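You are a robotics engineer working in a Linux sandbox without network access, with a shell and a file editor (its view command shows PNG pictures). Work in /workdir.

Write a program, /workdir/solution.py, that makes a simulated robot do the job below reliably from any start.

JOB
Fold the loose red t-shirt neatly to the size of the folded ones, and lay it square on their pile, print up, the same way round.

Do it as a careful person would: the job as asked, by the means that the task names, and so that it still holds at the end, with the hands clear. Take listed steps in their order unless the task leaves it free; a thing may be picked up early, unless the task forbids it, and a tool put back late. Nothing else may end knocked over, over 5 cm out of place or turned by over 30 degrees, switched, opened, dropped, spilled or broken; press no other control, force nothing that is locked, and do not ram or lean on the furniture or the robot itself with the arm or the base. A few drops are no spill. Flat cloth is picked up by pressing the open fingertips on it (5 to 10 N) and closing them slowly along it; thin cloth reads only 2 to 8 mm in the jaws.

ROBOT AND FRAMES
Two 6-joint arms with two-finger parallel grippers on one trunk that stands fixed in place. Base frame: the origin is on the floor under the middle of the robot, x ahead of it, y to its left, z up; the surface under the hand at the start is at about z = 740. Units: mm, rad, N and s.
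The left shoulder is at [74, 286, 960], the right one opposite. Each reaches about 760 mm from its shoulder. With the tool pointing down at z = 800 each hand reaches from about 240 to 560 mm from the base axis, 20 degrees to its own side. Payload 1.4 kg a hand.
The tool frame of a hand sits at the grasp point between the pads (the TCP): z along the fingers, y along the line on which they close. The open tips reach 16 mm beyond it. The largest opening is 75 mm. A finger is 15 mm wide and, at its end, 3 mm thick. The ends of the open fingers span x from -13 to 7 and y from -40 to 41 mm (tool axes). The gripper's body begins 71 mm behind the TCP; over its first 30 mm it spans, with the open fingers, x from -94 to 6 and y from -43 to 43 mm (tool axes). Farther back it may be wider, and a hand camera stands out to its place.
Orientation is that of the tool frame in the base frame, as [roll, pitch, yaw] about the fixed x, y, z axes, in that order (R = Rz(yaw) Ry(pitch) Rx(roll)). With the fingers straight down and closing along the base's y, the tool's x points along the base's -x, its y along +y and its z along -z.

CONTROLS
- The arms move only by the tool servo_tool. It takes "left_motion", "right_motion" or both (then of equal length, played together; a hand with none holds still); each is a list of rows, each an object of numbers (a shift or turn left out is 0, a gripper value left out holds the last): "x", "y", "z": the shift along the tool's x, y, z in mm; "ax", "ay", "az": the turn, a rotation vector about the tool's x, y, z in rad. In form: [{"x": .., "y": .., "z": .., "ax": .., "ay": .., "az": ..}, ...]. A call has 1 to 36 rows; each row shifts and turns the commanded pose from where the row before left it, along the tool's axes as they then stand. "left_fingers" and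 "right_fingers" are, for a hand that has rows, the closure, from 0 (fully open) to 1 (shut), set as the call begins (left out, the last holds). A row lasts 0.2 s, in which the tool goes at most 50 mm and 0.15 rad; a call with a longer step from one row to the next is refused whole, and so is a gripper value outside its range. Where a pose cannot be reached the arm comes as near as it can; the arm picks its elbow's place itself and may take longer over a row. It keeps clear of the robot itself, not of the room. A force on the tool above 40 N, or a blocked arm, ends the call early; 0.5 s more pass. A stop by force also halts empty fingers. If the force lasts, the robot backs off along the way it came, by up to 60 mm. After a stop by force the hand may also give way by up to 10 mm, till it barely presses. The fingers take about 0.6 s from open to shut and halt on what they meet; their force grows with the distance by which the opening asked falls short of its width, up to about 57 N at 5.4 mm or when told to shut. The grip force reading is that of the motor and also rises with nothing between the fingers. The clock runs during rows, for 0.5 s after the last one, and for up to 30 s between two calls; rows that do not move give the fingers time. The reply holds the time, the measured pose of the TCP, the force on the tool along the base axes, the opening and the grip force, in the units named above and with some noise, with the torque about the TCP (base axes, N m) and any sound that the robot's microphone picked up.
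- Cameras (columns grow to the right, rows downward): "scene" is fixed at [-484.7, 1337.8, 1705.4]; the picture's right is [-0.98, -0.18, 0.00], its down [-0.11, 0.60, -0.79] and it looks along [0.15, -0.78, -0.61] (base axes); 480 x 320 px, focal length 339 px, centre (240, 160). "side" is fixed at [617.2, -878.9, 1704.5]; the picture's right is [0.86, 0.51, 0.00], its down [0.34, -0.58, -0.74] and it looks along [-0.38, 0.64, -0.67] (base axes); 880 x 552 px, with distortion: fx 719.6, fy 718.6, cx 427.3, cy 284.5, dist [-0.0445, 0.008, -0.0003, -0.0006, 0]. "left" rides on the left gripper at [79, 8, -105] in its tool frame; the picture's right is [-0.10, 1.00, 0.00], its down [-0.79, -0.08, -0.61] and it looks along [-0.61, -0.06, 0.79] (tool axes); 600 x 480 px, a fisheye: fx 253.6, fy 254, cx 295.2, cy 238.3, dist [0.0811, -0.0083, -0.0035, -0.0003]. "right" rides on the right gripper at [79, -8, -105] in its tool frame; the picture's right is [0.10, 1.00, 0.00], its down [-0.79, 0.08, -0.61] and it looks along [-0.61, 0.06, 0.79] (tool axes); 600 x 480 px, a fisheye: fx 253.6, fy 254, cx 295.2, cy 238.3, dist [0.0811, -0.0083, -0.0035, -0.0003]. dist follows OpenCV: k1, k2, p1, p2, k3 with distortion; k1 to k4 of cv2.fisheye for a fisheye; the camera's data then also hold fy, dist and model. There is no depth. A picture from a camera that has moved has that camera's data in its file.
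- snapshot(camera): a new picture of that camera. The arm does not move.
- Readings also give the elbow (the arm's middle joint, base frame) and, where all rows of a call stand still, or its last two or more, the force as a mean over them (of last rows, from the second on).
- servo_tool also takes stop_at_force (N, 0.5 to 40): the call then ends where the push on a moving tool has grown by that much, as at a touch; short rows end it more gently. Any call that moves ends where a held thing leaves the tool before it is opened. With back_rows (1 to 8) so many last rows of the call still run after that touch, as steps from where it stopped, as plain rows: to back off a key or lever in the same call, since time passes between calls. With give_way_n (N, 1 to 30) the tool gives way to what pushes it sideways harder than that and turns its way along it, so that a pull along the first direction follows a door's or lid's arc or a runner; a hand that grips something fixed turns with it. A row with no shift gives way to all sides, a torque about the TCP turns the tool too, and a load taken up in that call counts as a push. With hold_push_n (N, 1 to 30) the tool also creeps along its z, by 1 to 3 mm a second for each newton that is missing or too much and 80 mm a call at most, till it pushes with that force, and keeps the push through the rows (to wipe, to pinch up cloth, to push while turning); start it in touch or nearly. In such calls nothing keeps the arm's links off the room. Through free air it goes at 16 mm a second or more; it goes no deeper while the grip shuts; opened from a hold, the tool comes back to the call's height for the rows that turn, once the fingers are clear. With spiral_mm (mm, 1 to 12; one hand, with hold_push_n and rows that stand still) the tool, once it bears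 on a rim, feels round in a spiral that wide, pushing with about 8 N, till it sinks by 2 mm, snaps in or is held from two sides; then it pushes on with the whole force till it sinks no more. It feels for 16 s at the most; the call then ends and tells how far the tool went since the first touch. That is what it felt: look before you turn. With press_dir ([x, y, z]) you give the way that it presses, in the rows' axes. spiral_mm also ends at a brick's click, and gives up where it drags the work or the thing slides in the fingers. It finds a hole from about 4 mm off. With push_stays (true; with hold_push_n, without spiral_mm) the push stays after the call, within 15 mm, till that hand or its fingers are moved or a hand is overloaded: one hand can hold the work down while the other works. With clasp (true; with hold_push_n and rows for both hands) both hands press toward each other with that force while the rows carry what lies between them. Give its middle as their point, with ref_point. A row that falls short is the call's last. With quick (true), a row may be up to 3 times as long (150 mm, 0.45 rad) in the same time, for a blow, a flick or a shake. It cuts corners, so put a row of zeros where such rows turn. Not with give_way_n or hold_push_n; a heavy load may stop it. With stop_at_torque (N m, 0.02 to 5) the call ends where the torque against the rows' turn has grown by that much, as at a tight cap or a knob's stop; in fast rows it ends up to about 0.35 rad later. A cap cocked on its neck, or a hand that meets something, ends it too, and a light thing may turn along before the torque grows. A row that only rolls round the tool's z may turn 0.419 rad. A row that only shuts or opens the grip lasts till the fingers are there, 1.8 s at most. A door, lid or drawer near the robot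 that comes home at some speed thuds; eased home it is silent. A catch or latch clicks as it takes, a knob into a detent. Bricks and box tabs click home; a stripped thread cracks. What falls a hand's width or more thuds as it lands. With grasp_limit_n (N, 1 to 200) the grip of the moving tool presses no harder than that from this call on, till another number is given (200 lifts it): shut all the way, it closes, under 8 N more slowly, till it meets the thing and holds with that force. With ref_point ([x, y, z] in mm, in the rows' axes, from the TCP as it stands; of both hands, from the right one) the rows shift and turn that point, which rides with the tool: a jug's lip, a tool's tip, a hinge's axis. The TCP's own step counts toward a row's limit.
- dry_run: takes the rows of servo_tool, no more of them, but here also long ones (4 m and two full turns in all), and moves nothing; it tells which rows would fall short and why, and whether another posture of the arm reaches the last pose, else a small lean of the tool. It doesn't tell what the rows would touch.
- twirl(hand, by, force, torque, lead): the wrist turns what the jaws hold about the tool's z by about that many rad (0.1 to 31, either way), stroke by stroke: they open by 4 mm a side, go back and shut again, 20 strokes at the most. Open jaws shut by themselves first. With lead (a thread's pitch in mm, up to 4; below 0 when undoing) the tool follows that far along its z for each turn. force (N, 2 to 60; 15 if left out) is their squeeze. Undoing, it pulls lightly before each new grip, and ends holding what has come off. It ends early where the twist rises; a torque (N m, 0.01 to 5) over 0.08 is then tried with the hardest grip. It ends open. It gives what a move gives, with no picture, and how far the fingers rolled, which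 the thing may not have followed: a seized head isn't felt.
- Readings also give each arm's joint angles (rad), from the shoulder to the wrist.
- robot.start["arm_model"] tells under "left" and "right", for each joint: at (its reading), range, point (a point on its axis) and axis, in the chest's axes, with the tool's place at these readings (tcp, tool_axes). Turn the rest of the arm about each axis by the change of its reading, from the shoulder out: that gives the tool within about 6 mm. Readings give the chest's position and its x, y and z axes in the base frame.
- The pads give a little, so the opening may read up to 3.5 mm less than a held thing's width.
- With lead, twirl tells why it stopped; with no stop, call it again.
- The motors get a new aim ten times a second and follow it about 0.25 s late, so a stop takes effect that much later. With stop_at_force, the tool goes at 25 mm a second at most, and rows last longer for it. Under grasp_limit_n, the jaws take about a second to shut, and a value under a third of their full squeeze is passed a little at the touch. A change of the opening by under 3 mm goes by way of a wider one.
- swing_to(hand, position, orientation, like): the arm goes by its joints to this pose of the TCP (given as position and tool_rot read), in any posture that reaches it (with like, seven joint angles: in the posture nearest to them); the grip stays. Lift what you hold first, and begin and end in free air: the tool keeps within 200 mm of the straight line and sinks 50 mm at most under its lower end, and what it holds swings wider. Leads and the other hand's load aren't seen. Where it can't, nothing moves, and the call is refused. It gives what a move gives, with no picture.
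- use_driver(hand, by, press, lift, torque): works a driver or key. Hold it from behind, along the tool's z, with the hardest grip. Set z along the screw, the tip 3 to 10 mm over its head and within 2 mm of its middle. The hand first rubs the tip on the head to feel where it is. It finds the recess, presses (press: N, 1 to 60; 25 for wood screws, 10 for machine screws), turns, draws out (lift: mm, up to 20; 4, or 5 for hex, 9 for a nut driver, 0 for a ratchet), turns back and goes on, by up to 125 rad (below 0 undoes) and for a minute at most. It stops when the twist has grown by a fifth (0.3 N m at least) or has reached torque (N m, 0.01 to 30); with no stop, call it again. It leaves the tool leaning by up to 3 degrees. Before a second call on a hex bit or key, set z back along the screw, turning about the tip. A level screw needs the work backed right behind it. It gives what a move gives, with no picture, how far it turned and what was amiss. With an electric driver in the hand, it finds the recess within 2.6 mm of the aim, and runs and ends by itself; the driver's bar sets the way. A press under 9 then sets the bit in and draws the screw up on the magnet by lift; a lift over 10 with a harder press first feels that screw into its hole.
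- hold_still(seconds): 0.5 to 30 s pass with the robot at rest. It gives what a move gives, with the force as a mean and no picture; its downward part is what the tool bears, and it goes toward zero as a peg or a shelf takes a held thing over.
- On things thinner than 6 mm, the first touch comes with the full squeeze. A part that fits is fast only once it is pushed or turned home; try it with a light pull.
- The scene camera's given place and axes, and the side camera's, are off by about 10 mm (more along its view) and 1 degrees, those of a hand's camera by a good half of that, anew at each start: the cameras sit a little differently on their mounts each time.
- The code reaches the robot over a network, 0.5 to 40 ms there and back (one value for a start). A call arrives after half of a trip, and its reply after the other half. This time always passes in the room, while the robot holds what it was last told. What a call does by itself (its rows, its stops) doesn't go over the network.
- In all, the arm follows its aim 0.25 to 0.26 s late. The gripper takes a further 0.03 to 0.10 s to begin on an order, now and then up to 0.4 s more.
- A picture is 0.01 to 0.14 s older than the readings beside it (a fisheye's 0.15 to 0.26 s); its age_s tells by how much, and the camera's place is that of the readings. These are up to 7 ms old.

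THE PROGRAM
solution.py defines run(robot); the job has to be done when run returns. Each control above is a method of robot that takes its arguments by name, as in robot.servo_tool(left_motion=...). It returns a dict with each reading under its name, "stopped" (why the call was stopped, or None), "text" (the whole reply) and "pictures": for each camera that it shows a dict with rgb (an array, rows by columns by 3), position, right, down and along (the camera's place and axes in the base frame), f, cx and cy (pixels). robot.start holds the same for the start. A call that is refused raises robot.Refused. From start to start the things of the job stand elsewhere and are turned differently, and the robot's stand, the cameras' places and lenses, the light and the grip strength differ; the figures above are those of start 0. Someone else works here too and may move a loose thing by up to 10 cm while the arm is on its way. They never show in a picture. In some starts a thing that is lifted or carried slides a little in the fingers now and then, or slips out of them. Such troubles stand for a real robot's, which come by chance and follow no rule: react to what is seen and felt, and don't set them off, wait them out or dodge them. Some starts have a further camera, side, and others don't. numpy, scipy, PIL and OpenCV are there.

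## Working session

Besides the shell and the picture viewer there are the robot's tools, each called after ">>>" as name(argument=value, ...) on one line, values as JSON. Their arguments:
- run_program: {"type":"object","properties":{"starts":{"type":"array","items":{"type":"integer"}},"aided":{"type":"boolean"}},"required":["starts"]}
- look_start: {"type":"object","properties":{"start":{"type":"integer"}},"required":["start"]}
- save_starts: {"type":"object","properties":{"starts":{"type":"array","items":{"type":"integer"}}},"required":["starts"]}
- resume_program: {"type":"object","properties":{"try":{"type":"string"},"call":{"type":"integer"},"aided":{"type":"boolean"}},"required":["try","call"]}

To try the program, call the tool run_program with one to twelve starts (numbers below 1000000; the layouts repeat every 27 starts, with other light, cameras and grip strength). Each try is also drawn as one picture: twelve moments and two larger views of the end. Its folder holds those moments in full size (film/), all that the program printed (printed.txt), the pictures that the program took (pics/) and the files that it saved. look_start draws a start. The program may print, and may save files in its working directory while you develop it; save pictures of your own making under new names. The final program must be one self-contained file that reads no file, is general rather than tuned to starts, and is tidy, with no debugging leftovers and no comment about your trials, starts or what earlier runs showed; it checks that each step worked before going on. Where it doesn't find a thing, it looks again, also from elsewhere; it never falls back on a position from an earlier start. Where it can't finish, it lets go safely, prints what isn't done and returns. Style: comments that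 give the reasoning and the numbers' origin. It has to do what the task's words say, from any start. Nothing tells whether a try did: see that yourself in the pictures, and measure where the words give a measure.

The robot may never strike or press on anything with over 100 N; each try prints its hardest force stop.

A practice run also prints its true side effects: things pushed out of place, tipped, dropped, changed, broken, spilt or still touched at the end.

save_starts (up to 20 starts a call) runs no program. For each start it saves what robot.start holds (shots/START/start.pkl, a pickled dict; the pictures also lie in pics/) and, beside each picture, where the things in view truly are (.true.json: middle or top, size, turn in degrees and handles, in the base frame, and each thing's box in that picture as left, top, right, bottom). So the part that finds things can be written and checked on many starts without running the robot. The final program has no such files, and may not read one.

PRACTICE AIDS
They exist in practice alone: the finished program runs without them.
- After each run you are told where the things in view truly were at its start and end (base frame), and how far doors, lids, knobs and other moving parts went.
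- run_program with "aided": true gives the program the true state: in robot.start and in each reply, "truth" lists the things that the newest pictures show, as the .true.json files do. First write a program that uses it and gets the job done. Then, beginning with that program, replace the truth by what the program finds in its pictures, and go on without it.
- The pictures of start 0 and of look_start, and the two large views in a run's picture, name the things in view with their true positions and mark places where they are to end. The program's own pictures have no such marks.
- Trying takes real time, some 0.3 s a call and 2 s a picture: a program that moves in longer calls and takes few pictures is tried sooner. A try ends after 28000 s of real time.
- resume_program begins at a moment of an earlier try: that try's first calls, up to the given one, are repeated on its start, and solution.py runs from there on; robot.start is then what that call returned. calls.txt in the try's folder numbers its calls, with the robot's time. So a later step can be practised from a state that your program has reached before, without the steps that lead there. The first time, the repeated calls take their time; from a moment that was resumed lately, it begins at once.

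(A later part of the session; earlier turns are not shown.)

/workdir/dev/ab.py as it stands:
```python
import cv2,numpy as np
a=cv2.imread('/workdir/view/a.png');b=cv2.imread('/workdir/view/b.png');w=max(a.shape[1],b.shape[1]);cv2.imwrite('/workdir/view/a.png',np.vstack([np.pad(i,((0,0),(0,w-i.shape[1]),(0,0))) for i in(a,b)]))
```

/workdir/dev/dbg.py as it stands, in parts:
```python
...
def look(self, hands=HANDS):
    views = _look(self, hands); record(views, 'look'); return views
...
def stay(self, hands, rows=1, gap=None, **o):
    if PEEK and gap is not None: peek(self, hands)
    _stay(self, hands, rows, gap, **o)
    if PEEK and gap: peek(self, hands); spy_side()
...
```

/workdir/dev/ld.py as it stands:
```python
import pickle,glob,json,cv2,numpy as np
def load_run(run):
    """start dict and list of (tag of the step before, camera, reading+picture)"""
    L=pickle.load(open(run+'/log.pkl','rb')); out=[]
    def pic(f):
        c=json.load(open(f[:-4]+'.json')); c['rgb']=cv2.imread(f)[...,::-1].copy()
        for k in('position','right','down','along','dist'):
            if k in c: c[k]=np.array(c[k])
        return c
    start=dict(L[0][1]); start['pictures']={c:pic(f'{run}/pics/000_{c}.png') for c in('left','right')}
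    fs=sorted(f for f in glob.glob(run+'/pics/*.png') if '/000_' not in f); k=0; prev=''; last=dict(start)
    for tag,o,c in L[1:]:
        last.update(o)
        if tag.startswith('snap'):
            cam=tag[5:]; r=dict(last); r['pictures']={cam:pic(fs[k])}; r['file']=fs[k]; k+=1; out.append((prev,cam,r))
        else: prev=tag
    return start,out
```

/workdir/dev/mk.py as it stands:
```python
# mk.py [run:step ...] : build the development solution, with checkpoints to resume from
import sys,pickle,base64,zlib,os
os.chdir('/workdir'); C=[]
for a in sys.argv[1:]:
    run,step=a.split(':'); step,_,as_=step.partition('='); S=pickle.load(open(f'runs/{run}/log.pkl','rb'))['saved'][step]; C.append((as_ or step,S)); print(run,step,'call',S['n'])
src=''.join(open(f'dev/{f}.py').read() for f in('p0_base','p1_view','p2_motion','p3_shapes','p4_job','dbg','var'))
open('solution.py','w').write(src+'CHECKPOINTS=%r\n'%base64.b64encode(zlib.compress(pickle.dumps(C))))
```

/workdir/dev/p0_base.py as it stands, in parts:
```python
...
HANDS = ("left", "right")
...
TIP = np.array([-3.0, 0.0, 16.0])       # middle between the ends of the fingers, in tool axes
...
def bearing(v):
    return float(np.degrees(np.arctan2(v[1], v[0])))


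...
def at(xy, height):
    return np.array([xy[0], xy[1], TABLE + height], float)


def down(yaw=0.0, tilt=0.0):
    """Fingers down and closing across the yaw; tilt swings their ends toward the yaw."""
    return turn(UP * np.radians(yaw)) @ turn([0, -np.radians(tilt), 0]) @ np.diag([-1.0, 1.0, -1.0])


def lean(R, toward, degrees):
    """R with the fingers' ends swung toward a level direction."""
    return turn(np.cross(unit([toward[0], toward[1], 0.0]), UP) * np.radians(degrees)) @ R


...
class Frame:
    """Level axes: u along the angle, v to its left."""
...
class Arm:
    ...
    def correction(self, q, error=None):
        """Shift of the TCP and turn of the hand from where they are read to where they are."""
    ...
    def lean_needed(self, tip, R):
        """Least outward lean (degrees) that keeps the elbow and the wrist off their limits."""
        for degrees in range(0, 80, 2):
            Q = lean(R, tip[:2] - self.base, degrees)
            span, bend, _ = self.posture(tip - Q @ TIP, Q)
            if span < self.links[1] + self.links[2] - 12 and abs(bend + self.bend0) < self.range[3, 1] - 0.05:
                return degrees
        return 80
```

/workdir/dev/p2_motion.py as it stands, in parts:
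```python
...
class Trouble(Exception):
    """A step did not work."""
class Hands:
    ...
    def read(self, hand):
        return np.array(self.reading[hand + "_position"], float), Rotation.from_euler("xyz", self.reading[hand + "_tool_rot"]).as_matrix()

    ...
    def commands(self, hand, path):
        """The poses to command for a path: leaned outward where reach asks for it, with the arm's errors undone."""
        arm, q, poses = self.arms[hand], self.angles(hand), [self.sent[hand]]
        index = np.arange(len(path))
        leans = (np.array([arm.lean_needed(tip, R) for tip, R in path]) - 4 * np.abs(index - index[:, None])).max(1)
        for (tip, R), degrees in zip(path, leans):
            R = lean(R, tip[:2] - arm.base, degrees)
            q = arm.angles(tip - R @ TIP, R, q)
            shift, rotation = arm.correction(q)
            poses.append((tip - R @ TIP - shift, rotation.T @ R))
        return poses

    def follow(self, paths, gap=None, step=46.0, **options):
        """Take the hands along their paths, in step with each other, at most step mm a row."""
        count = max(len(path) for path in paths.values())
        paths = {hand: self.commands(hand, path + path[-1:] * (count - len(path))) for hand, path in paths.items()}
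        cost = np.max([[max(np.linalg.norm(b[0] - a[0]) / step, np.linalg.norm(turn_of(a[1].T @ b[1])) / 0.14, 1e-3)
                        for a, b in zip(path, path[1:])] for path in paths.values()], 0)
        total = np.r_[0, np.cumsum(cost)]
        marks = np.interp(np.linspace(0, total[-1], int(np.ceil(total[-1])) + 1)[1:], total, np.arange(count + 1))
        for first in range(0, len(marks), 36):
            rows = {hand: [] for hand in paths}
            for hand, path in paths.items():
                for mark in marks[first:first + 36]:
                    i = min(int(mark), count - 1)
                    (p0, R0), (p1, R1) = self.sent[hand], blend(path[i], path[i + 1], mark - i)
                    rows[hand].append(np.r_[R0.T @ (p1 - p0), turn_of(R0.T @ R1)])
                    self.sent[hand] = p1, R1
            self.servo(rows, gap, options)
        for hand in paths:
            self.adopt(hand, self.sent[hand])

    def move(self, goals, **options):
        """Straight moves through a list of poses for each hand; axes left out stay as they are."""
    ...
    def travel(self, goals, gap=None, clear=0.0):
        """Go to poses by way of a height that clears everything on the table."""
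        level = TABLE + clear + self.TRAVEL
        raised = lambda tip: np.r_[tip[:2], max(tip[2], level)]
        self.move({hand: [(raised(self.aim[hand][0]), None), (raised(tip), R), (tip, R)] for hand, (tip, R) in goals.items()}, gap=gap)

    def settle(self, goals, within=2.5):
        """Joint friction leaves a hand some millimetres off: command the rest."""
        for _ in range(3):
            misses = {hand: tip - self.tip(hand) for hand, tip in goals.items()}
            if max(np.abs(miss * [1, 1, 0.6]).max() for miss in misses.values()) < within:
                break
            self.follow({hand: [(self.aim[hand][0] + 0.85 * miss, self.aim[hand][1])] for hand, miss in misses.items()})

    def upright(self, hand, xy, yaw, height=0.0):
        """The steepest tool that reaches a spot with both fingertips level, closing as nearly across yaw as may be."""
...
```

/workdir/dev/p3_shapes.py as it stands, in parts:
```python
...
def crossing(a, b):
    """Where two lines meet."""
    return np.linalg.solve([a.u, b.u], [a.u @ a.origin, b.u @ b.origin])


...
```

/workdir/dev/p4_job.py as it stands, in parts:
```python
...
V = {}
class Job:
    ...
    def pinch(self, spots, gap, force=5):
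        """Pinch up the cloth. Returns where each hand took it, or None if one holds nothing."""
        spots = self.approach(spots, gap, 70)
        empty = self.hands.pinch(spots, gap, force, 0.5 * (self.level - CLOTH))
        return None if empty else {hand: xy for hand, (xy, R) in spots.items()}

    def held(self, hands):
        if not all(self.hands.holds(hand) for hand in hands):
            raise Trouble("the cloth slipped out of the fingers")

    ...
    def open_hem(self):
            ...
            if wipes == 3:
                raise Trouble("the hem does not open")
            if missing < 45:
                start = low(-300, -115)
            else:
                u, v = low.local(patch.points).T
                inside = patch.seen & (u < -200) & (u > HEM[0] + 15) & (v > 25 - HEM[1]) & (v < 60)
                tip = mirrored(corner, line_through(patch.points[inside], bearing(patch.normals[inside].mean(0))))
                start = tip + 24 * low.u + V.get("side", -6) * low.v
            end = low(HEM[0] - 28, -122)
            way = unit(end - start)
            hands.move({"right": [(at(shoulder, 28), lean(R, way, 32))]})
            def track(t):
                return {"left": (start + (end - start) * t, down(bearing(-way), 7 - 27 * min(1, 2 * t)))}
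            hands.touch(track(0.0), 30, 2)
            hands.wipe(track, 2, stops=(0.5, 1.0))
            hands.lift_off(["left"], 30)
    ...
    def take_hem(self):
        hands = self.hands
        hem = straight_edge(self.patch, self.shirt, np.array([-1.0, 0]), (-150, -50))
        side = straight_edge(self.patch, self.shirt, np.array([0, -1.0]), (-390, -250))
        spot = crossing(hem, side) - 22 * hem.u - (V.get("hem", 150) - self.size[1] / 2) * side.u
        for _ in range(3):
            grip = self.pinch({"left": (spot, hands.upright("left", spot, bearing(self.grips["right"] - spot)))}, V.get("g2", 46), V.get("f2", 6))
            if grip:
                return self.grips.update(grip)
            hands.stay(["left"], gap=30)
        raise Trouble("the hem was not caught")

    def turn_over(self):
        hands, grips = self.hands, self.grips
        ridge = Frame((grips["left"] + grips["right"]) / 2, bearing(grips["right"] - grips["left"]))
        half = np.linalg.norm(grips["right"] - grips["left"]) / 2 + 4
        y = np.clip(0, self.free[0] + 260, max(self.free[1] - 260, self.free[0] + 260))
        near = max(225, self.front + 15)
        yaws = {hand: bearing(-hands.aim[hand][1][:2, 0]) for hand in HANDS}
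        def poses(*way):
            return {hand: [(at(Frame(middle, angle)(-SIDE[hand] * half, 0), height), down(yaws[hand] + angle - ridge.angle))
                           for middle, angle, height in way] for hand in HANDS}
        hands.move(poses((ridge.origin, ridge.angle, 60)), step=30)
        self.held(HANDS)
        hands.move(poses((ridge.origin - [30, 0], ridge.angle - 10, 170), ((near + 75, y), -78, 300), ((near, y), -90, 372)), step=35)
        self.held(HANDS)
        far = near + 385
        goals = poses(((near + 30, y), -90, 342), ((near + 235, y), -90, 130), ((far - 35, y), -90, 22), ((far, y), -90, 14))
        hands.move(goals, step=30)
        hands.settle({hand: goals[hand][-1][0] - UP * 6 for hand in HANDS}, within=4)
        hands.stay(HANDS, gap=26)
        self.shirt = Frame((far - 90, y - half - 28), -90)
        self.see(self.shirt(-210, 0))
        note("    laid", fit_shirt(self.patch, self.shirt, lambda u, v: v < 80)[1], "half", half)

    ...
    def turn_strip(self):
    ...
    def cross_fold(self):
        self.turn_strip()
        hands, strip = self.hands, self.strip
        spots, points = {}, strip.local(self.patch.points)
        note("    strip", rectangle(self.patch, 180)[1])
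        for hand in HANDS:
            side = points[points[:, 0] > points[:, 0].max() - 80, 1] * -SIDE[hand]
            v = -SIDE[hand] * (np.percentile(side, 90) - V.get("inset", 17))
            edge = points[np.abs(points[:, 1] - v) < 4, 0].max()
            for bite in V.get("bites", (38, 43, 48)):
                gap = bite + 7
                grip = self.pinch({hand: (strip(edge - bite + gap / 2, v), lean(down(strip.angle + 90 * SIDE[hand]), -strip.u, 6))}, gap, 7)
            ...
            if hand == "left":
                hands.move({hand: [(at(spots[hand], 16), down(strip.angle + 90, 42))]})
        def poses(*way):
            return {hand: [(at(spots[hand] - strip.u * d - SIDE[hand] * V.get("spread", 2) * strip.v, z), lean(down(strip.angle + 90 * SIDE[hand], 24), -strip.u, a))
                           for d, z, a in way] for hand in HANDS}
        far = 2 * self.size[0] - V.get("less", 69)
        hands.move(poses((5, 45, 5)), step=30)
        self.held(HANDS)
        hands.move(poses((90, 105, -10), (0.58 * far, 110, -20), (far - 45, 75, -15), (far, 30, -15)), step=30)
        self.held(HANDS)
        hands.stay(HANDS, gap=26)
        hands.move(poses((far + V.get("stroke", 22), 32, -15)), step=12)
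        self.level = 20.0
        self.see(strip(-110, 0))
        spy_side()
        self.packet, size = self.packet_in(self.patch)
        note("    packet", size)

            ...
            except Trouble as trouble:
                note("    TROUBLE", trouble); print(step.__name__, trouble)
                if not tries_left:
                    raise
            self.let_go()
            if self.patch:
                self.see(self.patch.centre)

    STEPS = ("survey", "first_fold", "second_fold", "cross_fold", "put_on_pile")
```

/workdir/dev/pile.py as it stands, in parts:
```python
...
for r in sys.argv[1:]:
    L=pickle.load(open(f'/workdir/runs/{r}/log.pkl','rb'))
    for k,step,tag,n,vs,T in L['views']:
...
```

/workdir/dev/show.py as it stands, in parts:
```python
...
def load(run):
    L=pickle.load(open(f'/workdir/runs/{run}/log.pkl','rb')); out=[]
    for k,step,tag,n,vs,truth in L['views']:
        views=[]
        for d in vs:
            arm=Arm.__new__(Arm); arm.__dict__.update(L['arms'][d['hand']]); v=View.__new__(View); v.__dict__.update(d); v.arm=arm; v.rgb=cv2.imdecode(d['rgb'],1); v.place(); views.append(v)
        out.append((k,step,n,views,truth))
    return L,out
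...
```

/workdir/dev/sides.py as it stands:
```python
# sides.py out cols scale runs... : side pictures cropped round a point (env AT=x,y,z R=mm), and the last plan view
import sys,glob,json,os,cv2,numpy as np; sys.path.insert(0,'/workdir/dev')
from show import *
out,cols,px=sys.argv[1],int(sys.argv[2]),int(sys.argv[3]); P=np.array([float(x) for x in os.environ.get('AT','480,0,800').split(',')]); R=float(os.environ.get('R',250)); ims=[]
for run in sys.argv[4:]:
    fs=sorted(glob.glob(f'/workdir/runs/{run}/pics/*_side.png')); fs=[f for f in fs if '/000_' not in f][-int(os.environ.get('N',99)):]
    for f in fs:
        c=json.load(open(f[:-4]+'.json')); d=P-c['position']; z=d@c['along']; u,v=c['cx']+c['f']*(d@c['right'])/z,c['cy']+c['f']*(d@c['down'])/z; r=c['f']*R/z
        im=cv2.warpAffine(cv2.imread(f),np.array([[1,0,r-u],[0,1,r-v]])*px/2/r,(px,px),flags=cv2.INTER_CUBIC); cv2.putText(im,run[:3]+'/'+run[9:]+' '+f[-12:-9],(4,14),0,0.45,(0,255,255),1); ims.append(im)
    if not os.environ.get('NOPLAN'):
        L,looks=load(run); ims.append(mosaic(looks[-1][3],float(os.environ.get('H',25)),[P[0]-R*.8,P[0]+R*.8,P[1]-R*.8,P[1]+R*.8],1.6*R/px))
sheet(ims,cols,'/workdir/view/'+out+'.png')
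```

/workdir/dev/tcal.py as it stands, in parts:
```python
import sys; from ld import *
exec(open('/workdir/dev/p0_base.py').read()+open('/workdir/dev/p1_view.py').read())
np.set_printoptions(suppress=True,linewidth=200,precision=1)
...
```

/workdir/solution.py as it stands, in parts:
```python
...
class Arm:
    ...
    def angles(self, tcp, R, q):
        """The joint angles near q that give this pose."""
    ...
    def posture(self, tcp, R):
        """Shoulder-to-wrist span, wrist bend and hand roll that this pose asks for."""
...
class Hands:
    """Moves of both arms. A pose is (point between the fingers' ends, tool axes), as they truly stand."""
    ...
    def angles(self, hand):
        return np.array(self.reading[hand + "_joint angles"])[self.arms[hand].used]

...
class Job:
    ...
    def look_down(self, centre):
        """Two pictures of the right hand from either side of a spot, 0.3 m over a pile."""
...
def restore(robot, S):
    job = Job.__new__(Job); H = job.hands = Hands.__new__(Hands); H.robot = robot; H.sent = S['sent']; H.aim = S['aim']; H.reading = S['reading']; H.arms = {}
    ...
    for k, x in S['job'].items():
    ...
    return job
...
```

View /workdir/view/a.png

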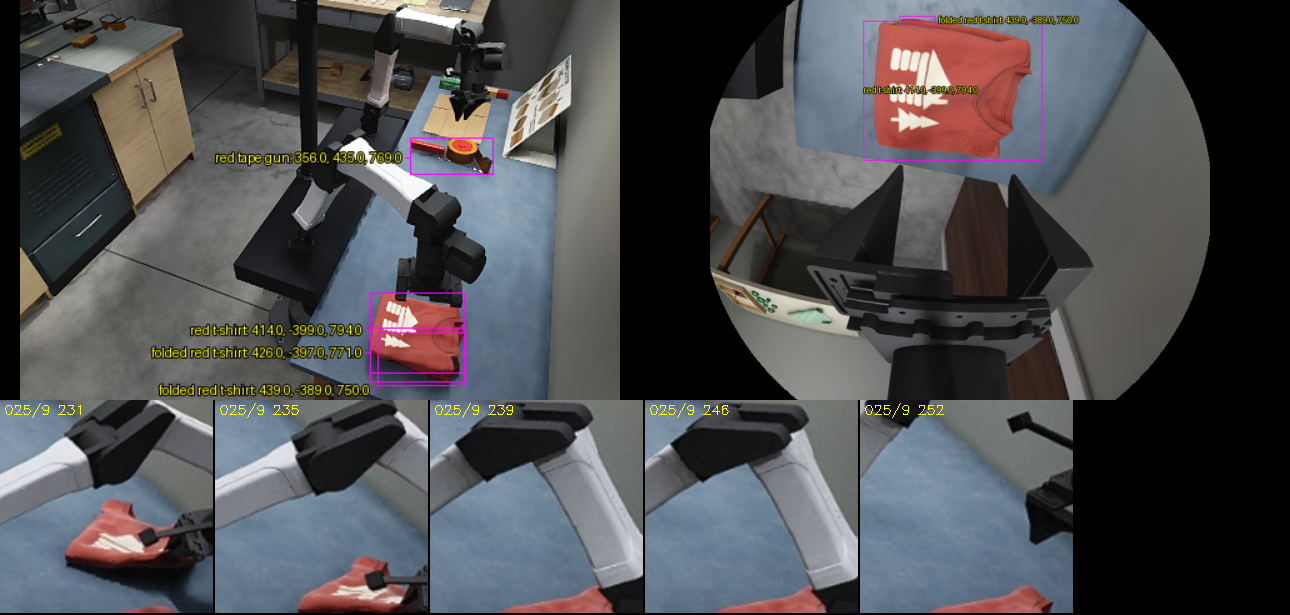

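```bash
cd /workdir; cat dev/fake2.py | head -32; grep -E "look_down" runs/025_start20/trace.txt | cut -c1-160 | head; sed -n 35,38p runs/025_start20/calls.txt | cut -c1-200
```

```text
# fake2.py run : run solution.py against a kinematic stand-in that replays a run's calibration pictures and then draws nothing new
import sys,os,importlib.util,numpy as np; sys.path.insert(0,'/workdir/dev')
from ld import *
from scipy.spatial.transform import Rotation as Rot
st,Vs=load_run('/workdir/runs/010_start'+sys.argv[1]); os.chdir('/tmp')
sp=importlib.util.spec_from_file_location('sol','/workdir/solution.py'); m=importlib.util.module_from_spec(sp); sp.loader.exec_module(m)
class Fake:
    Refused=Exception
    def __init__(s):
        s.start=st; s.t=0; s.arm={h:m.Arm(st['arm_model'][h],np.array(st['chest position'])) for h in m.HANDS}; s.q={h:np.array(st[h+'_joint angles']) for h in m.HANDS}
        s.p={h:[np.array(st[h+'_position'],float),Rot.from_euler('xyz',st[h+'_tool_rot']).as_matrix()] for h in m.HANDS}
    def servo_tool(s,**a):
        n=set()
        for h in s.p:
            rows=a.get(h+'_motion')
            if rows is None: continue
            n.add(len(rows)); assert 1<=len(rows)<=36; assert 0<=a.get(h+'_fingers',0)<=1; A=s.arm[h]
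            for r in rows:
                d=np.array([r.get(k,0) for k in 'xyz']); w=np.array([r.get(k,0) for k in('ax','ay','az')])
                assert np.linalg.norm(d)<=50 and np.linalg.norm(w)<=.15,(d,w)
                s.p[h][0]=s.p[h][0]+s.p[h][1]@d; s.p[h][1]=s.p[h][1]@Rot.from_rotvec(w).as_matrix()
                q=s.q[h][A.used]=A.angles(*s.p[h],s.q[h][A.used])
                if (q<A.range[:,0]).any() or (q>A.range[:,1]).any(): m.note('   LIMIT',h,q,s.p[h][0])
        assert len(n)==1; s.t+=n.pop()*.2+.5
        o={k:v for k,v in st.items() if k not in('pictures','truth')}; o.update(stopped=None,text='',clock=s.t)
        for h,(p,R) in s.p.items(): o[h+'_position']=list(p); o[h+'_tool_rot']=list(Rot.from_matrix(R).as_euler('xyz')); o[h+'_finger_gap']=3.0; o[h+'_joint angles']=s.q[h].copy()
        return o
    def snapshot(s,camera):
        if camera not in s.p: return dict(pictures={})
        p,R=s.p[camera]; r=min((r for _,c,r in Vs if c==camera),key=lambda r:np.linalg.norm(p-r[camera+'_position'])+100*np.linalg.norm(R-Rot.from_euler('xyz',r[camera+'_tool_rot']).as_matrix()))
        return dict(pictures=r['pictures'])
m.run(Fake()); print(open('/tmp/trace.txt').read())
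 31 t= 29.3 r=  77 survey.find_pile.look_down.travel | r n6 [ 540 -404  249] off[-3  2 -4] F[-4  1 -1] g75.2 
 33 t= 33.9 r=  83 survey.find_pile.look_down.travel | r n18 [ 534 -442  254] off[ 1 -1  0] F[-3  2 -1] g75.2 
 35 t= 38.3 r=  89 survey.find_pile.look_down.travel | r n17 [ 505 -392  249] off[ 2 -1 -4] F[ 2 -1  2] g75.2 
 37 t= 40.3 r=  93 survey.find_pile.look_down.travel | r n17 [ 497 -397  254] off[-4 25 -3] F[0 0 0] g75.2  right hand out of reach, approached as far as the ar
 78 t= 74.2 r= 176 survey.find_pile.look_down.travel | r n6 [ 540 -406  248] off[ 1  1 -6] F[2 0 1] g75.2 
 80 t= 78.8 r= 181 survey.find_pile.look_down.travel | r n18 [ 533 -447  255] off[ 3 -5  0] F[0 0 0] g75.2 
205 t=222.3 r=1278 put_on_pile.find_pile.look_down.travel | r n5 [ 493 -387  265] off[-5  3 11] F[-2  0  0] g75.2 
207 t=224.9 r=1282 put_on_pile.find_pile.look_down.travel | r n17 [ 490 -404  257] off[-6 20 -1] F[0 0 1] g75.2  right hand out of reach, approached as far as t
221 t=236.2 r=1306 put_on_pile.find_pile.look_down.travel | r n5 [ 498 -388  257] off[-1  2  3] F[-3  0 -1] g74.4 
223 t=238.9 r=1311 put_on_pile.find_pile.look_down.travel | r n17 [ 491 -408  253] off[-4 16 -5] F[-1  1 -1] g74.4  right hand out of reach, approached as far a
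35 38.3 s servo_tool
36 38.7 s snapshot
37 40.3 s servo_tool
38 40.7 s snapshot
```

```bash
cd /workdir; cat > dev/treach.py <<'E'
import sys,pickle,importlib.util,numpy as np,os; os.chdir('/tmp')
sp=importlib.util.spec_from_file_location('m','/workdir/solution.py'); m=importlib.util.module_from_spec(sp); sp.loader.exec_module(m)
from scipy.spatial.transform import Rotation as Rot
np.set_printoptions(suppress=True,precision=2,linewidth=200)
class Fake:
    def __init__(s,S,verbose=False):
        s.verbose=verbose; s.job=m.restore(s,S); H=s.job.hands; s.H=H; s.p={h:list(H.sent[h]) for h in m.HANDS}; s.q={h:np.array(H.reading[h+'_joint angles']) for h in m.HANDS}; s.worst=9
    def servo_tool(s,**a):
        for h in s.p:
            A=s.H.arms[h]
            for i,r in enumerate(a.get(h+'_motion',[])):
                d=np.array([r[k] for k in 'xyz']); w=np.array([r[k] for k in('ax','ay','az')])
                s.p[h][0]=s.p[h][0]+s.p[h][1]@d; s.p[h][1]=s.p[h][1]@Rot.from_rotvec(w).as_matrix()
                q=s.q[h][A.used]=A.angles(*s.p[h],s.q[h][A.used]); margin=np.minimum(q-A.range[:,0],A.range[:,1]-q); s.worst=min(s.worst,margin.min())
                if s.verbose: print(h,i+1,s.p[h][0].round(),'q',q,'margin %.2f'%margin.min(),margin.argmin(),'tilt %.0f'%np.degrees(np.arccos(-s.p[h][1][2,2])),np.array(A.posture(*s.p[h])))
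        o=dict(stopped=None,text='')
        for h,(p,R) in s.p.items(): o[h+'_position']=list(p); o[h+'_tool_rot']=list(Rot.from_matrix(R).as_euler('xyz')); o[h+'_joint angles']=s.q[h].copy()
        return o
if __name__=='__main__':
    S=pickle.load(open('/workdir/runs/025_start20/log.pkl','rb'))['saved']['put_on_pile']; F=Fake(S,True); m.Hands.look=lambda s,h=0:[]
    print(F.H.arms['right'].range,F.H.arms['right'].wrist,F.H.arms['right'].links); F.job.look_down(F.job.pile.origin)
E
python3 dev/treach.py | cut -c1-170
```

```text
[[-2.58  3.02]
 [-1.54  2.06]
 [ 0.03  3.05]
 [-1.54  1.54]
 [ 0.03  3.11]
 [-2.06  2.06]] [ -43.98    0.01 -166.22] [np.float64(19.945926902503167), np.float64(263.98647692637576), np.float64(252.2614913140728), np.float64(74.06941282720017)]
right 1 [ 397. -260. 1045.] q [ 0.07  0.26  1.25  1.45  1.3  -0.71] margin 0.08 3 tilt 18 [451.6    0.12  -0.71]
right 2 [ 421. -293. 1036.] q [ 0.    0.37  1.15  1.48  1.35 -0.8 ] margin 0.05 3 tilt 15 [464.29   0.15  -0.8 ]
right 3 [ 445. -326. 1026.] q [-0.05  0.46  1.05  1.49  1.4  -0.86] margin 0.05 3 tilt 13 [475.01   0.16  -0.86]
right 4 [ 469. -359. 1016.] q [-0.1   0.57  0.92  1.5   1.47 -0.92] margin 0.04 3 tilt 10 [486.51   0.17  -0.92]
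right 5 [ 492. -391. 1006.] q [-0.14  0.7   0.76  1.52  1.54 -0.96] margin 0.02 3 tilt 9 [498.72   0.19  -0.96]
right 1 [ 492. -393. 1006.] q [-0.15  0.71  0.74  1.51  1.54 -0.84] margin 0.02 3 tilt 10 [499.93   0.18  -0.84]
right 2 [ 492. -394. 1006.] q [-0.15  0.73  0.71  1.52  1.55 -0.72] margin 0.02 3 tilt 10 [501.84   0.19  -0.72]
right 3 [ 491. -395. 1006.] q [-0.16  0.74  0.68  1.53  1.56 -0.59] margin 0.01 3 tilt 11 [503.6    0.2   -0.59]
right 4 [ 491. -396. 1006.] q [-0.17  0.76  0.66  1.54  1.58 -0.47] margin -0.00 3 tilt 11 [505.17   0.21  -0.47]
right 5 [ 490. -398. 1006.] q [-0.19  0.78  0.62  1.55  1.58 -0.35] margin -0.01 3 tilt 11 [506.73   0.22  -0.35]
right 6 [ 490. -399. 1006.] q [-0.2   0.79  0.6   1.56  1.58 -0.23] margin -0.03 3 tilt 11 [507.91   0.23  -0.23]
right 7 [ 490. -401. 1007.] q [-0.21  0.8   0.58  1.57  1.58 -0.11] margin -0.03 3 tilt 11 [508.61   0.23  -0.11]
right 8 [ 490. -402. 1007.] q [-0.23  0.8   0.57  1.57  1.59  0.01] margin -0.03 3 tilt 11 [508.82   0.24   0.01]
right 9 [ 490. -403. 1007.] q [-0.24  0.81  0.56  1.58  1.59  0.13] margin -0.04 3 tilt 11 [509.5    0.25   0.13]
right 10 [ 490. -405. 1008.] q [-0.26  0.82  0.53  1.6   1.58  0.25] margin -0.06 3 tilt 11 [510.55   0.27   0.25]
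right 11 [ 490. -407. 1008.] q [-0.28  0.83  0.52  1.61  1.57  0.37] margin -0.08 3 tilt 11 [510.93   0.28   0.37]
right 12 [ 490. -409. 1009.] q [-0.3   0.82  0.53  1.61  1.57  0.48] margin -0.08 3 tilt 10 [510.65   0.28   0.48]
right 13 [ 491. -411. 1009.] q [-0.31  0.81  0.55  1.61  1.56  0.6 ] margin -0.07 3 tilt 10 [509.72   0.27   0.6 ]
right 14 [ 491. -413. 1010.] q [-0.33  0.79  0.59  1.59  1.54  0.72] margin -0.06 3 tilt 10 [508.16   0.26   0.72]
right 15 [ 491. -415. 1010.] q [-0.35  0.77  0.64  1.57  1.53  0.83] margin -0.04 3 tilt 10 [505.89   0.24   0.83]
right 16 [ 491. -417. 1011.] q [-0.37  0.74  0.69  1.55  1.52  0.95] margin -0.02 3 tilt 10 [502.96   0.22   0.95]
right 17 [ 491. -420. 1011.] q [-0.38  0.71  0.75  1.53  1.5   1.07] margin 0.01 3 tilt 10 [499.43   0.19   1.07]
```

```bash
cd /workdir; python3 - <<'E'
p='/workdir/dev/p0_base.py'; s=open(p).read()
s=s.replace("abs(bend + self.bend0) < self.range[3, 1] - 0.05","abs(bend + self.bend0 - self.error[3]) < self.range[3, 1] - 0.06")
open(p,'w').write(s)
p='/workdir/dev/p4_job.py'; s=open(p).read()
s=s.replace('V.get("side", -6)','V.get("side", 16)')
a=s.index("        spot = crossing(hem, side)"); b=s.index("    def turn_over")
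s=s[:a]+'''        side = Frame(side(self.size[1] / 2 - V.get("hem", 150), 0), side.angle)
        for inset, least in ((26, 2.95), (32, 2.95), (38, 2.95), (30, 2.0)):
            spot = crossing(Frame(hem(-inset, 0), hem.angle), side)
            grip = self.pinch({"left": (spot, hands.upright("left", spot, bearing(self.grips["right"] - spot)))}, 46, 6)
            if grip and hands.reading["left_finger_gap"] > least:
                return self.grips.update(grip)
            hands.stay(["left"], gap=46)
        raise Trouble("the hem was not caught")

'''+s[b:]
open(p,'w').write(s)
import pickle,glob,numpy as np
np.set_printoptions(suppress=True,precision=3,linewidth=200)
for r in ('025_start20','025_start21','025_start9','022_start37'):
    L=pickle.load(open(f'/workdir/runs/{r}/log.pkl','rb')); print(r,[L['arms'][h]['error'][:9] for h in L['arms']])
E
python3 dev/mk.py; python3 dev/treach.py | cut -c1-130 | awk 'NR>7 && NR%3==0'
AT=550,20,770 R=170 NOPLAN=1 N=11 python3 dev/sides.py a 6 213 025_start9; grep -n "side picture\|==" runs/025_start9/trace.txt | tail -14 | tr '\n' ' '; H=25 BOX=400,720,-140,160 python3 dev/show.py b 4 1 'cross_fold.*last' 025_start9 025_start21; RAW=1 CROP=130,60,470,360 python3 dev/show.py c 4 1.07 'cross_fold (42|43)$' 025_start9; python3 - <<'E'
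import cv2,numpy as np
a,b,c=[cv2.imread(f'/workdir/view/{x}.png') for x in 'abc']; a=a[:215]
W=max(i.shape[1] for i in (a,b,c)); cv2.imwrite('/workdir/view/a.png',np.vstack([np.pad(i,((0,0),(0,W-i.shape[1]),(0,0))) for i in (a,c,b)]))
E
```

```text
025_start20 [array([ 0.016, -0.009, -0.007, -0.014,  0.029, -0.067,  0.   , -0.   ,  0.001]), array([ 0.008, -0.005,  0.009, -0.052,  0.046, -0.064, -0.001,  0.001,  0.   ])]
025_start21 [array([ 0.006, -0.006, -0.011, -0.003,  0.001,  0.039,  0.001, -0.001,  0.001]), array([ 0.003, -0.009,  0.002, -0.009,  0.008,  0.048,  0.001,  0.001, -0.   ])]
025_start9 [array([ 0.005, -0.009, -0.009, -0.002, -0.009, -0.013,  0.   , -0.001,  0.001]), array([ 0.008, -0.009,  0.002,  0.031,  0.008,  0.027,  0.001, -0.   ,  0.   ])]
022_start37 [array([ 0.005, -0.01 , -0.008, -0.024, -0.012,  0.005,  0.001, -0.   ,  0.   ]), array([-0.001,  0.002, -0.01 ,  0.079,  0.051, -0.003,  0.001, -0.   ,  0.001])]
right 3 [ 445. -326. 1026.] q [-0.05  0.46  1.05  1.49  1.4  -0.86] margin 0.05 3 tilt 13 [475.01   0.16  -0.86]
right 1 [ 492. -392. 1005.] q [-0.14  0.64  0.87  1.43  1.54 -0.88] margin 0.11 3 tilt 12 [491.68   0.1   -0.88]
right 4 [ 491. -396. 1006.] q [-0.17  0.69  0.78  1.45  1.58 -0.49] margin 0.09 3 tilt 13 [497.2    0.12  -0.49]
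right 7 [ 490. -400. 1006.] q [-0.21  0.72  0.73  1.47  1.59 -0.12] margin 0.07 3 tilt 13 [500.89   0.13  -0.12]
right 10 [ 490. -405. 1007.] q [-0.26  0.73  0.69  1.49  1.58  0.24] margin 0.05 3 tilt 13 [502.83   0.16   0.24]
right 13 [ 490. -410. 1009.] q [-0.31  0.73  0.7   1.51  1.56  0.59] margin 0.03 3 tilt 12 [502.48   0.17   0.59]
right 16 [ 491. -417. 1011.] q [-0.37  0.72  0.72  1.53  1.52  0.95] margin 0.01 3 tilt 10 [501.18   0.2    0.95]
76:    side picture, call 92 81:== second_fold after call 95 94:    side picture, call 110 96:    side picture, call 114 112:    side picture, call 137 118:== cross_fold after call 141 149:    side picture, call 179 152:    side picture, call 184 156:== put_on_pile after call 184 170:    side picture, call 202 173:    side picture, call 206 176:    side picture, call 210 179:    side picture, call 216 183:    side picture, call 222 
```

View /workdir/view/a.png

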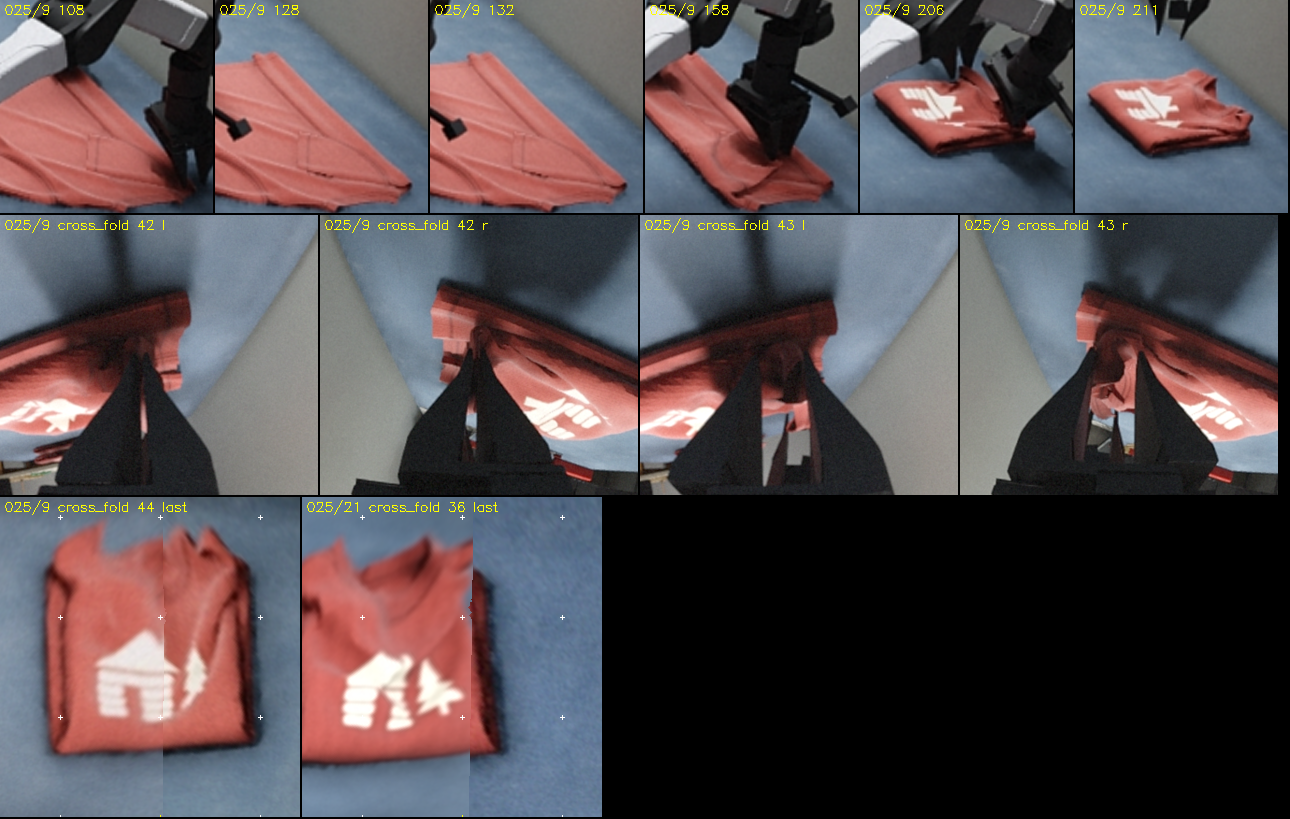

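```bash
cd /workdir; python3 - <<'E'
p='/workdir/dev/p0_base.py'; s=open(p).read()
s=s.replace("abs(bend + self.bend0 - self.error[3]) < self.range[3, 1] - 0.06","abs(bend + self.bend0) < self.range[3, 1] - 0.05")
open(p,'w').write(s)
p='/workdir/dev/p2_motion.py'; s=open(p).read()
a=s.index("        arm, q, poses = self.arms[hand]"); b=s.index("    def follow")
s=s[:a]+'''        arm, index = self.arms[hand], np.arange(len(path))
        leans, poses = np.zeros(len(path)), path
        for _ in range(2):      # the joints' limits hold for the poses as read, which the first round finds
            leans += [arm.lean_needed(tip, R) for tip, R in poses]
            leans = (leans - 4 * np.abs(index - index[:, None])).max(1)     # eased in and out over the neighbours
            q, poses = self.angles(hand), []
            for (tip, R), degrees in zip(path, leans):
                R = lean(R, tip[:2] - arm.base, degrees)
                q = arm.angles(tip - R @ TIP, R, q)
                shift, rotation = arm.correction(q)
                poses.append((tip - shift + (rotation.T @ R - R) @ TIP, rotation.T @ R))
        return [self.sent[hand]] + [(tip - R @ TIP, R) for tip, R in poses]

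'''+s[b:]
open(p,'w').write(s)
E
python3 dev/mk.py; python3 dev/treach.py | cut -c1-130 | awk 'NR>7 && NR%4==0'
for r in 025_start9 025_start21; do sed -n '/== cross_fold/,/== put_on/p' runs/$r/trace.txt | grep -E "drift|cross_fold.pinch.*(stay|lift)|cross_fold(.stay.stay)? \||strip \[" | sed -E 's/^ *[0-9]+ t= *[0-9.]+ r= *[0-9]+ cross_fold//; s/off\[[^]]*\] //g' | cut -c1-140; done
```

```text
right 2 [ 420. -293. 1035.] q [ 0.    0.33  1.21  1.43  1.35 -0.8 ] margin 0.11 3 tilt 16 [457.31   0.1   -0.8 ]
right 1 [ 492. -392. 1005.] q [-0.14  0.59  0.95  1.36  1.55 -0.87] margin 0.18 3 tilt 14 [484.01   0.03  -0.87]
right 5 [ 490. -397. 1005.] q [-0.18  0.65  0.84  1.39  1.59 -0.37] margin 0.14 3 tilt 15 [492.87   0.06  -0.37]
right 9 [ 490. -403. 1007.] q [-0.24  0.69  0.77  1.43  1.6   0.12] margin 0.10 3 tilt 14 [497.93   0.1    0.12]
right 13 [ 490. -410. 1009.] q [-0.31  0.71  0.73  1.48  1.56  0.6 ] margin 0.05 3 tilt 12 [500.54   0.15   0.6 ]
right 17 [ 491. -419. 1011.] q [-0.38  0.65  0.86  1.44  1.5   1.07] margin 0.09 3 tilt 12 [491.65   0.11   1.07]
    drift left [461.5 104.1] [-2.  -7.1]
    drift right [ 573.8 -114.7] [-4.1  5.5]
    strip [438.1 190.4]
    drift left [269.1  78.8] [-4.6 -3.6]
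.pinch.pinch.touch.stay.stay | l n8 [265  74   0] F[-2  1  6] g45.1 
.pinch.pinch.stay.stay | l n1 [274  74   1] F[0 0 8] g3.5 
.pinch.pinch.lift_off | l n1 [269  76   8] F[1 0 0] g3.8 
 | l n6 [269  79  16] F[ 1 -2  0] g3.6 
    drift right [277.8 -77.7] [-12.5  18.1]
.pinch.pinch.touch.stay.stay | r n8 [265 -59   7] F[-2  0  8] g45.0 
.pinch.pinch.stay.stay | r n1 [274 -58   7] F[-1 -1  8] g4.7 
.pinch.pinch.lift_off | r n1 [270 -62  12] F[0 1 0] g4.6 
 | l n3 [270  79  44] F[ 1  0 -1] g3.6 | r n3 [282 -74  46] F[2 1 0] g4.4 
 | l n14 [627  90  41] F[ 3 -1  0] g3.5 | r n14 [626 -58  41] F[-2  0  0] g4.4 
.stay.stay | l n1 [625  91  35] F[ 0 -1  0] g25.6 | r n1 [628 -61  41] F[-1 -1  0] g26.4 
 | l n5 [649  95  38] F[-4  0  1] g25.4 | r n5 [656 -61  45] F[-3 -1  1] g26.4 
    drift left [461.7 162.9] [-0.1 -3.5]
    drift right [572.  -56.9] [-1.4  6.8]
    strip [432.  198.2]
    drift left [264.3 150.5] [-3.4 -2.3]
.pinch.pinch.touch.stay.stay | l n8 [262 146   0] F[-1  0 10] g45.4 
.pinch.pinch.stay.stay | l n1 [272 147   0] F[0 0 8] g4.2 
.pinch.pinch.lift_off | l n1 [264 151  11] F[ 1  0 -1] g4.0 
 | l n6 [267 148  17] F[0 0 1] g4.0 
    drift right [271.4 -12.8] [-10.   12.8]
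.pinch.pinch.touch.stay.stay | r n8 [260   1   6] F[-1 -1  6] g44.7 
.pinch.pinch.stay.stay | r n1 [270   3   6] F[-1  0  8] g4.4 
.pinch.pinch.lift_off | r n1 [266  -1   9] F[1 0 0] g4.2 
 | l n3 [267 149  42] F[-1 -2 -2] g4.0 | r n3 [274 -10  46] F[2 1 0] g4.2 
 | l n14 [616 160  38] F[-3 -1  1] g3.8 | r n14 [618   3  34] F[-1  1  1] g4.2 
.stay.stay | l n1 [618 165  35] F[-1  1  0] g25.6 | r n1 [624   2  36] F[-1  0  0] g26.2 
 | l n5 [644 166  37] F[-4  0  1] g25.6 | r n5 [648   2  43] F[-4 -2  0] g26.2 
```

```bash
cd /workdir; python3 - <<'E'
import pickle
for r in ('025_start9','025_start21'):
    L=pickle.load(open(f'/workdir/runs/{r}/log.pkl','rb'))
    print(r,[(k,n,[v['hand'][0] for v in vs]) for k,step,tag,n,vs,T in L['views'] if step=='cross_fold'])
E
H=12 BOX=200,480,-140,160 python3 dev/show.py a 4 1 'cross_fold (37|38|40)$' 025_start9; RAW=1 CROP=130,60,470,360 python3 dev/show.py b 4 1.07 'cross_fold (38|39|40|41)$' 025_start9; python3 dev/ab.py
```

```text
025_start9 [(36, 144, ['l', 'r']), (37, 154, ['l', 'r']), (38, 156, ['l']), (39, 160, ['l']), (40, 165, ['r']), (41, 169, ['r']), (42, 175, ['l', 'r']), (43, 178, ['l', 'r']), (44, 183, ['l', 'r'])]
025_start21 [(28, 111, ['l', 'r']), (29, 123, ['l', 'r']), (30, 125, ['l']), (31, 129, ['l']), (32, 134, ['r']), (33, 138, ['r']), (34, 144, ['l', 'r']), (35, 147, ['l', 'r']), (36, 152, ['l', 'r'])]
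```

View /workdir/view/a.png

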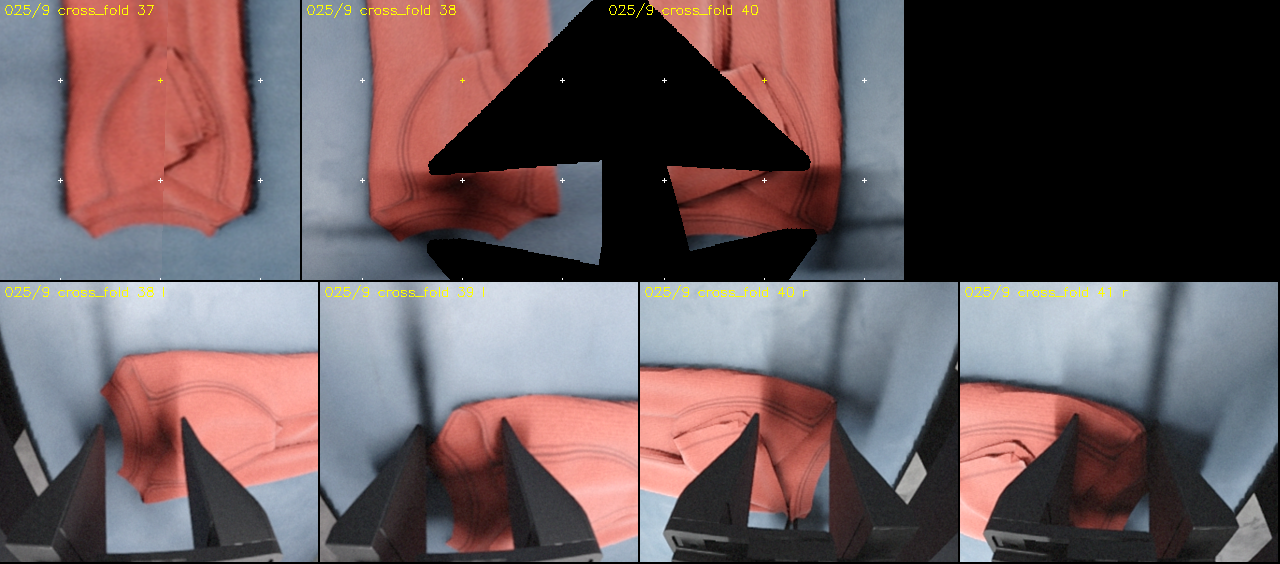

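```bash
cd /workdir; python3 - <<'E'
p='/workdir/dev/p4_job.py'; s=open(p).read()
s=s.replace('''        self.turn_strip()
        hands, strip = self.hands, self.strip
''','''        hands, strip = self.hands, self.strip
''')
s=s.replace('STEPS = ("survey", "first_fold", "second_fold", "cross_fold", "put_on_pile")','STEPS = ("survey", "first_fold", "second_fold", "turn_strip", "cross_fold", "put_on_pile")')
s=s.replace('V.get("spread", 2)','V.get("spread", 6)')
s=s.replace('''        hands.move(poses((90, 105, -10), (0.58 * far, 110, -20), (far - 45, 75, -15), (far, 30, -15)), step=30)
        self.held(HANDS)
''','''        hands.move(poses((90, 105, -10), (0.58 * far, 110, -20), (far - 45, 75, -15)), step=30)
        hands.settle({hand: way[0][0] for hand, way in poses((far - 45, 75, -15)).items()}, within=5)
        ends = poses((far, V.get("low", 30), -15))
        hands.move({hand: [(hands.aim[hand][0] + ends[hand][0][0] - hands.tip(hand), ends[hand][0][1])] for hand in HANDS}, step=25)
        hands.settle({hand: ends[hand][0][0] for hand in HANDS}, within=5)
        self.held(HANDS)
''')
s=s.replace('''        hands.move(poses((far + V.get("stroke", 22), 32, -15)), step=12)
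''','''        hands.move({hand: [(hands.aim[hand][0] + np.r_[-V.get("stroke", 22) * strip.u, 2], None)] for hand in HANDS}, step=12)
''')
open(p,'w').write(s)
E
cat > dev/var.py <<'E'
PEEK = True; UNTIL = 'cross_fold'
VARIANTS = {}
_cf = Job.cross_fold
def cross_fold(self):
    _cf(self); self.hands.travel({"left": (at(self.packet.origin + [-50, 30], 230), down(-10, 10))}); self.hands.look(["left"])
Job.cross_fold = cross_fold
E
python3 dev/mk.py 025_start9:cross_fold=turn_strip
```

```text
025_start9 cross_fold call 141
```

>>> resume_program(try="025_start9", call=141, aided=true)

```text
start 9: the program ran to its end; ended at 208 s after 47 calls; force stops 0; side effects: none; picture: runs/026_start9/film.png
truly, at the start (base frame, mm): red t-shirt middle [398.0, 57.0, 744.0], its own corners (two of the hem, then the upper outer ends) [[195.0, 236.0, 756.0], [374.0, -41.0, 749.0], [510.0, -187.0, 743.0], [464.0, 102.0, 749.0]], the middle of its top edge [592.0, 68.0, 742.0], 82% lying open; red tape gun middle [356.0, 435.0, 769.0], turned 0.0 degrees; folded red t-shirt middle [426.0, -397.0, 771.0], turned -85.0 degrees; folded red t-shirt middle [439.0, -389.0, 750.0], turned -88.0 degrees
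truly, at the end (base frame, mm): red t-shirt middle [578.0, 8.0, 753.0], its own corners (two of the hem, then the upper outer ends) [[661.0, 37.0, 753.0], [675.0, -17.0, 748.0], [614.0, 46.0, 765.0], [565.0, 57.0, 752.0]], the middle of its top edge [682.0, 34.0, 757.0], 26% lying open; folded red t-shirt middle [426.0, -397.0, 771.0], turned -85.0 degrees; folded red t-shirt middle [439.0, -389.0, 750.0], turned -88.0 degrees
truly, parts that move: brown carton right wall turns from 90 (shut) to 0 (open) degrees: 2 at the start, 2 to 2 on the way, 2 at the end; brown carton right bottom flap turns from 90 (shut) to 0 (open) degrees: -0 at the start, -0 to -0 on the way, -0 at the end
```

```bash
cd /workdir; cat > dev/cf.sh <<'E'
#!/bin/bash
cd /workdir; r=${1:-$(ls runs | tail -1)}
sed -n '/== cross_fold/,/== put_on/p' runs/$r/trace.txt | grep -E "==|drift|cross_fold.pinch.*lift|cross_fold(.settle|.stay.stay)? \||strip \[|packet \[|TRUTH|TROUB" | sed -E 's/^ *[0-9]+ t= *[0-9.]+ r= *[0-9]+ (cross_fold.?)+//; s/off\[[^]]*\] //g' | cut -c1-330
read X Y < <(python3 -c "
import pickle;c=pickle.load(open('runs/$r/log.pkl','rb'))['views'][-1][5]['red t-shirt']['centre'];print(int(c[0]),int(c[1]))")
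AT=$X,$Y,765 R=170 N=2 H=25 python3 dev/sides.py ${2:-a} 3 340 $r
E
chmod +x dev/cf.sh; dev/cf.sh
```

```text
== cross_fold after call 154
    strip [438.4 189.5]
    drift left [269.1  80.2] [-3.3 -3.2]
pinch.pinch.lift_off | l n1 [272  80   8] F[1 0 0] g3.8 
| l n6 [268  79  17] F[1 0 1] g3.8 
    drift right [275.9 -76.5] [-12.8  16.8]
pinch.pinch.lift_off | r n1 [269 -61  13] F[1 0 0] g4.6 
| l n3 [268  81  45] F[-1 -1 -1] g3.8 | r n3 [279 -76  45] F[0 2 0] g4.6 
| l n12 [573  87  81] F[-2  0  0] g3.8 | r n12 [576 -69  81] F[-4 -1  0] g4.4 
settle | l n1 [587  90  80] F[-2 -2  1] g3.8 | r n1 [589 -72  77] F[-3  0  0] g4.4 
| l n5 [630  92  29] F[-4 -1  1] g3.7 | r n5 [639 -69  34] F[-3  1  0] g4.4 
stay.stay | l n1 [632 100  26] F[-3  1  0] g25.7 | r n1 [645 -78  34] F[1 0 0] g26.4 
| l n2 [645 105  14] F[-2 -1  0] g25.7 | r n2 [666 -78  34] F[-3 -2  1] g26.4 
    packet [231.3 202.7]
    TRUTH ('own_corners', [[661.0, 37.0, 753.0], [675.0, -17.0, 748.0], [614.0, 46.0, 765.0], [565.0, 57.0, 752.0]]) ('neck', [682.0, 34.0, 757.0]) ('top_z', 783.0) ('corners', [[467.0, 81.0, 759.0], [492.0, -95.0, 754.0], [689.0, -65.0, 774.0], [658.0, 107.0, 742.0]])
```

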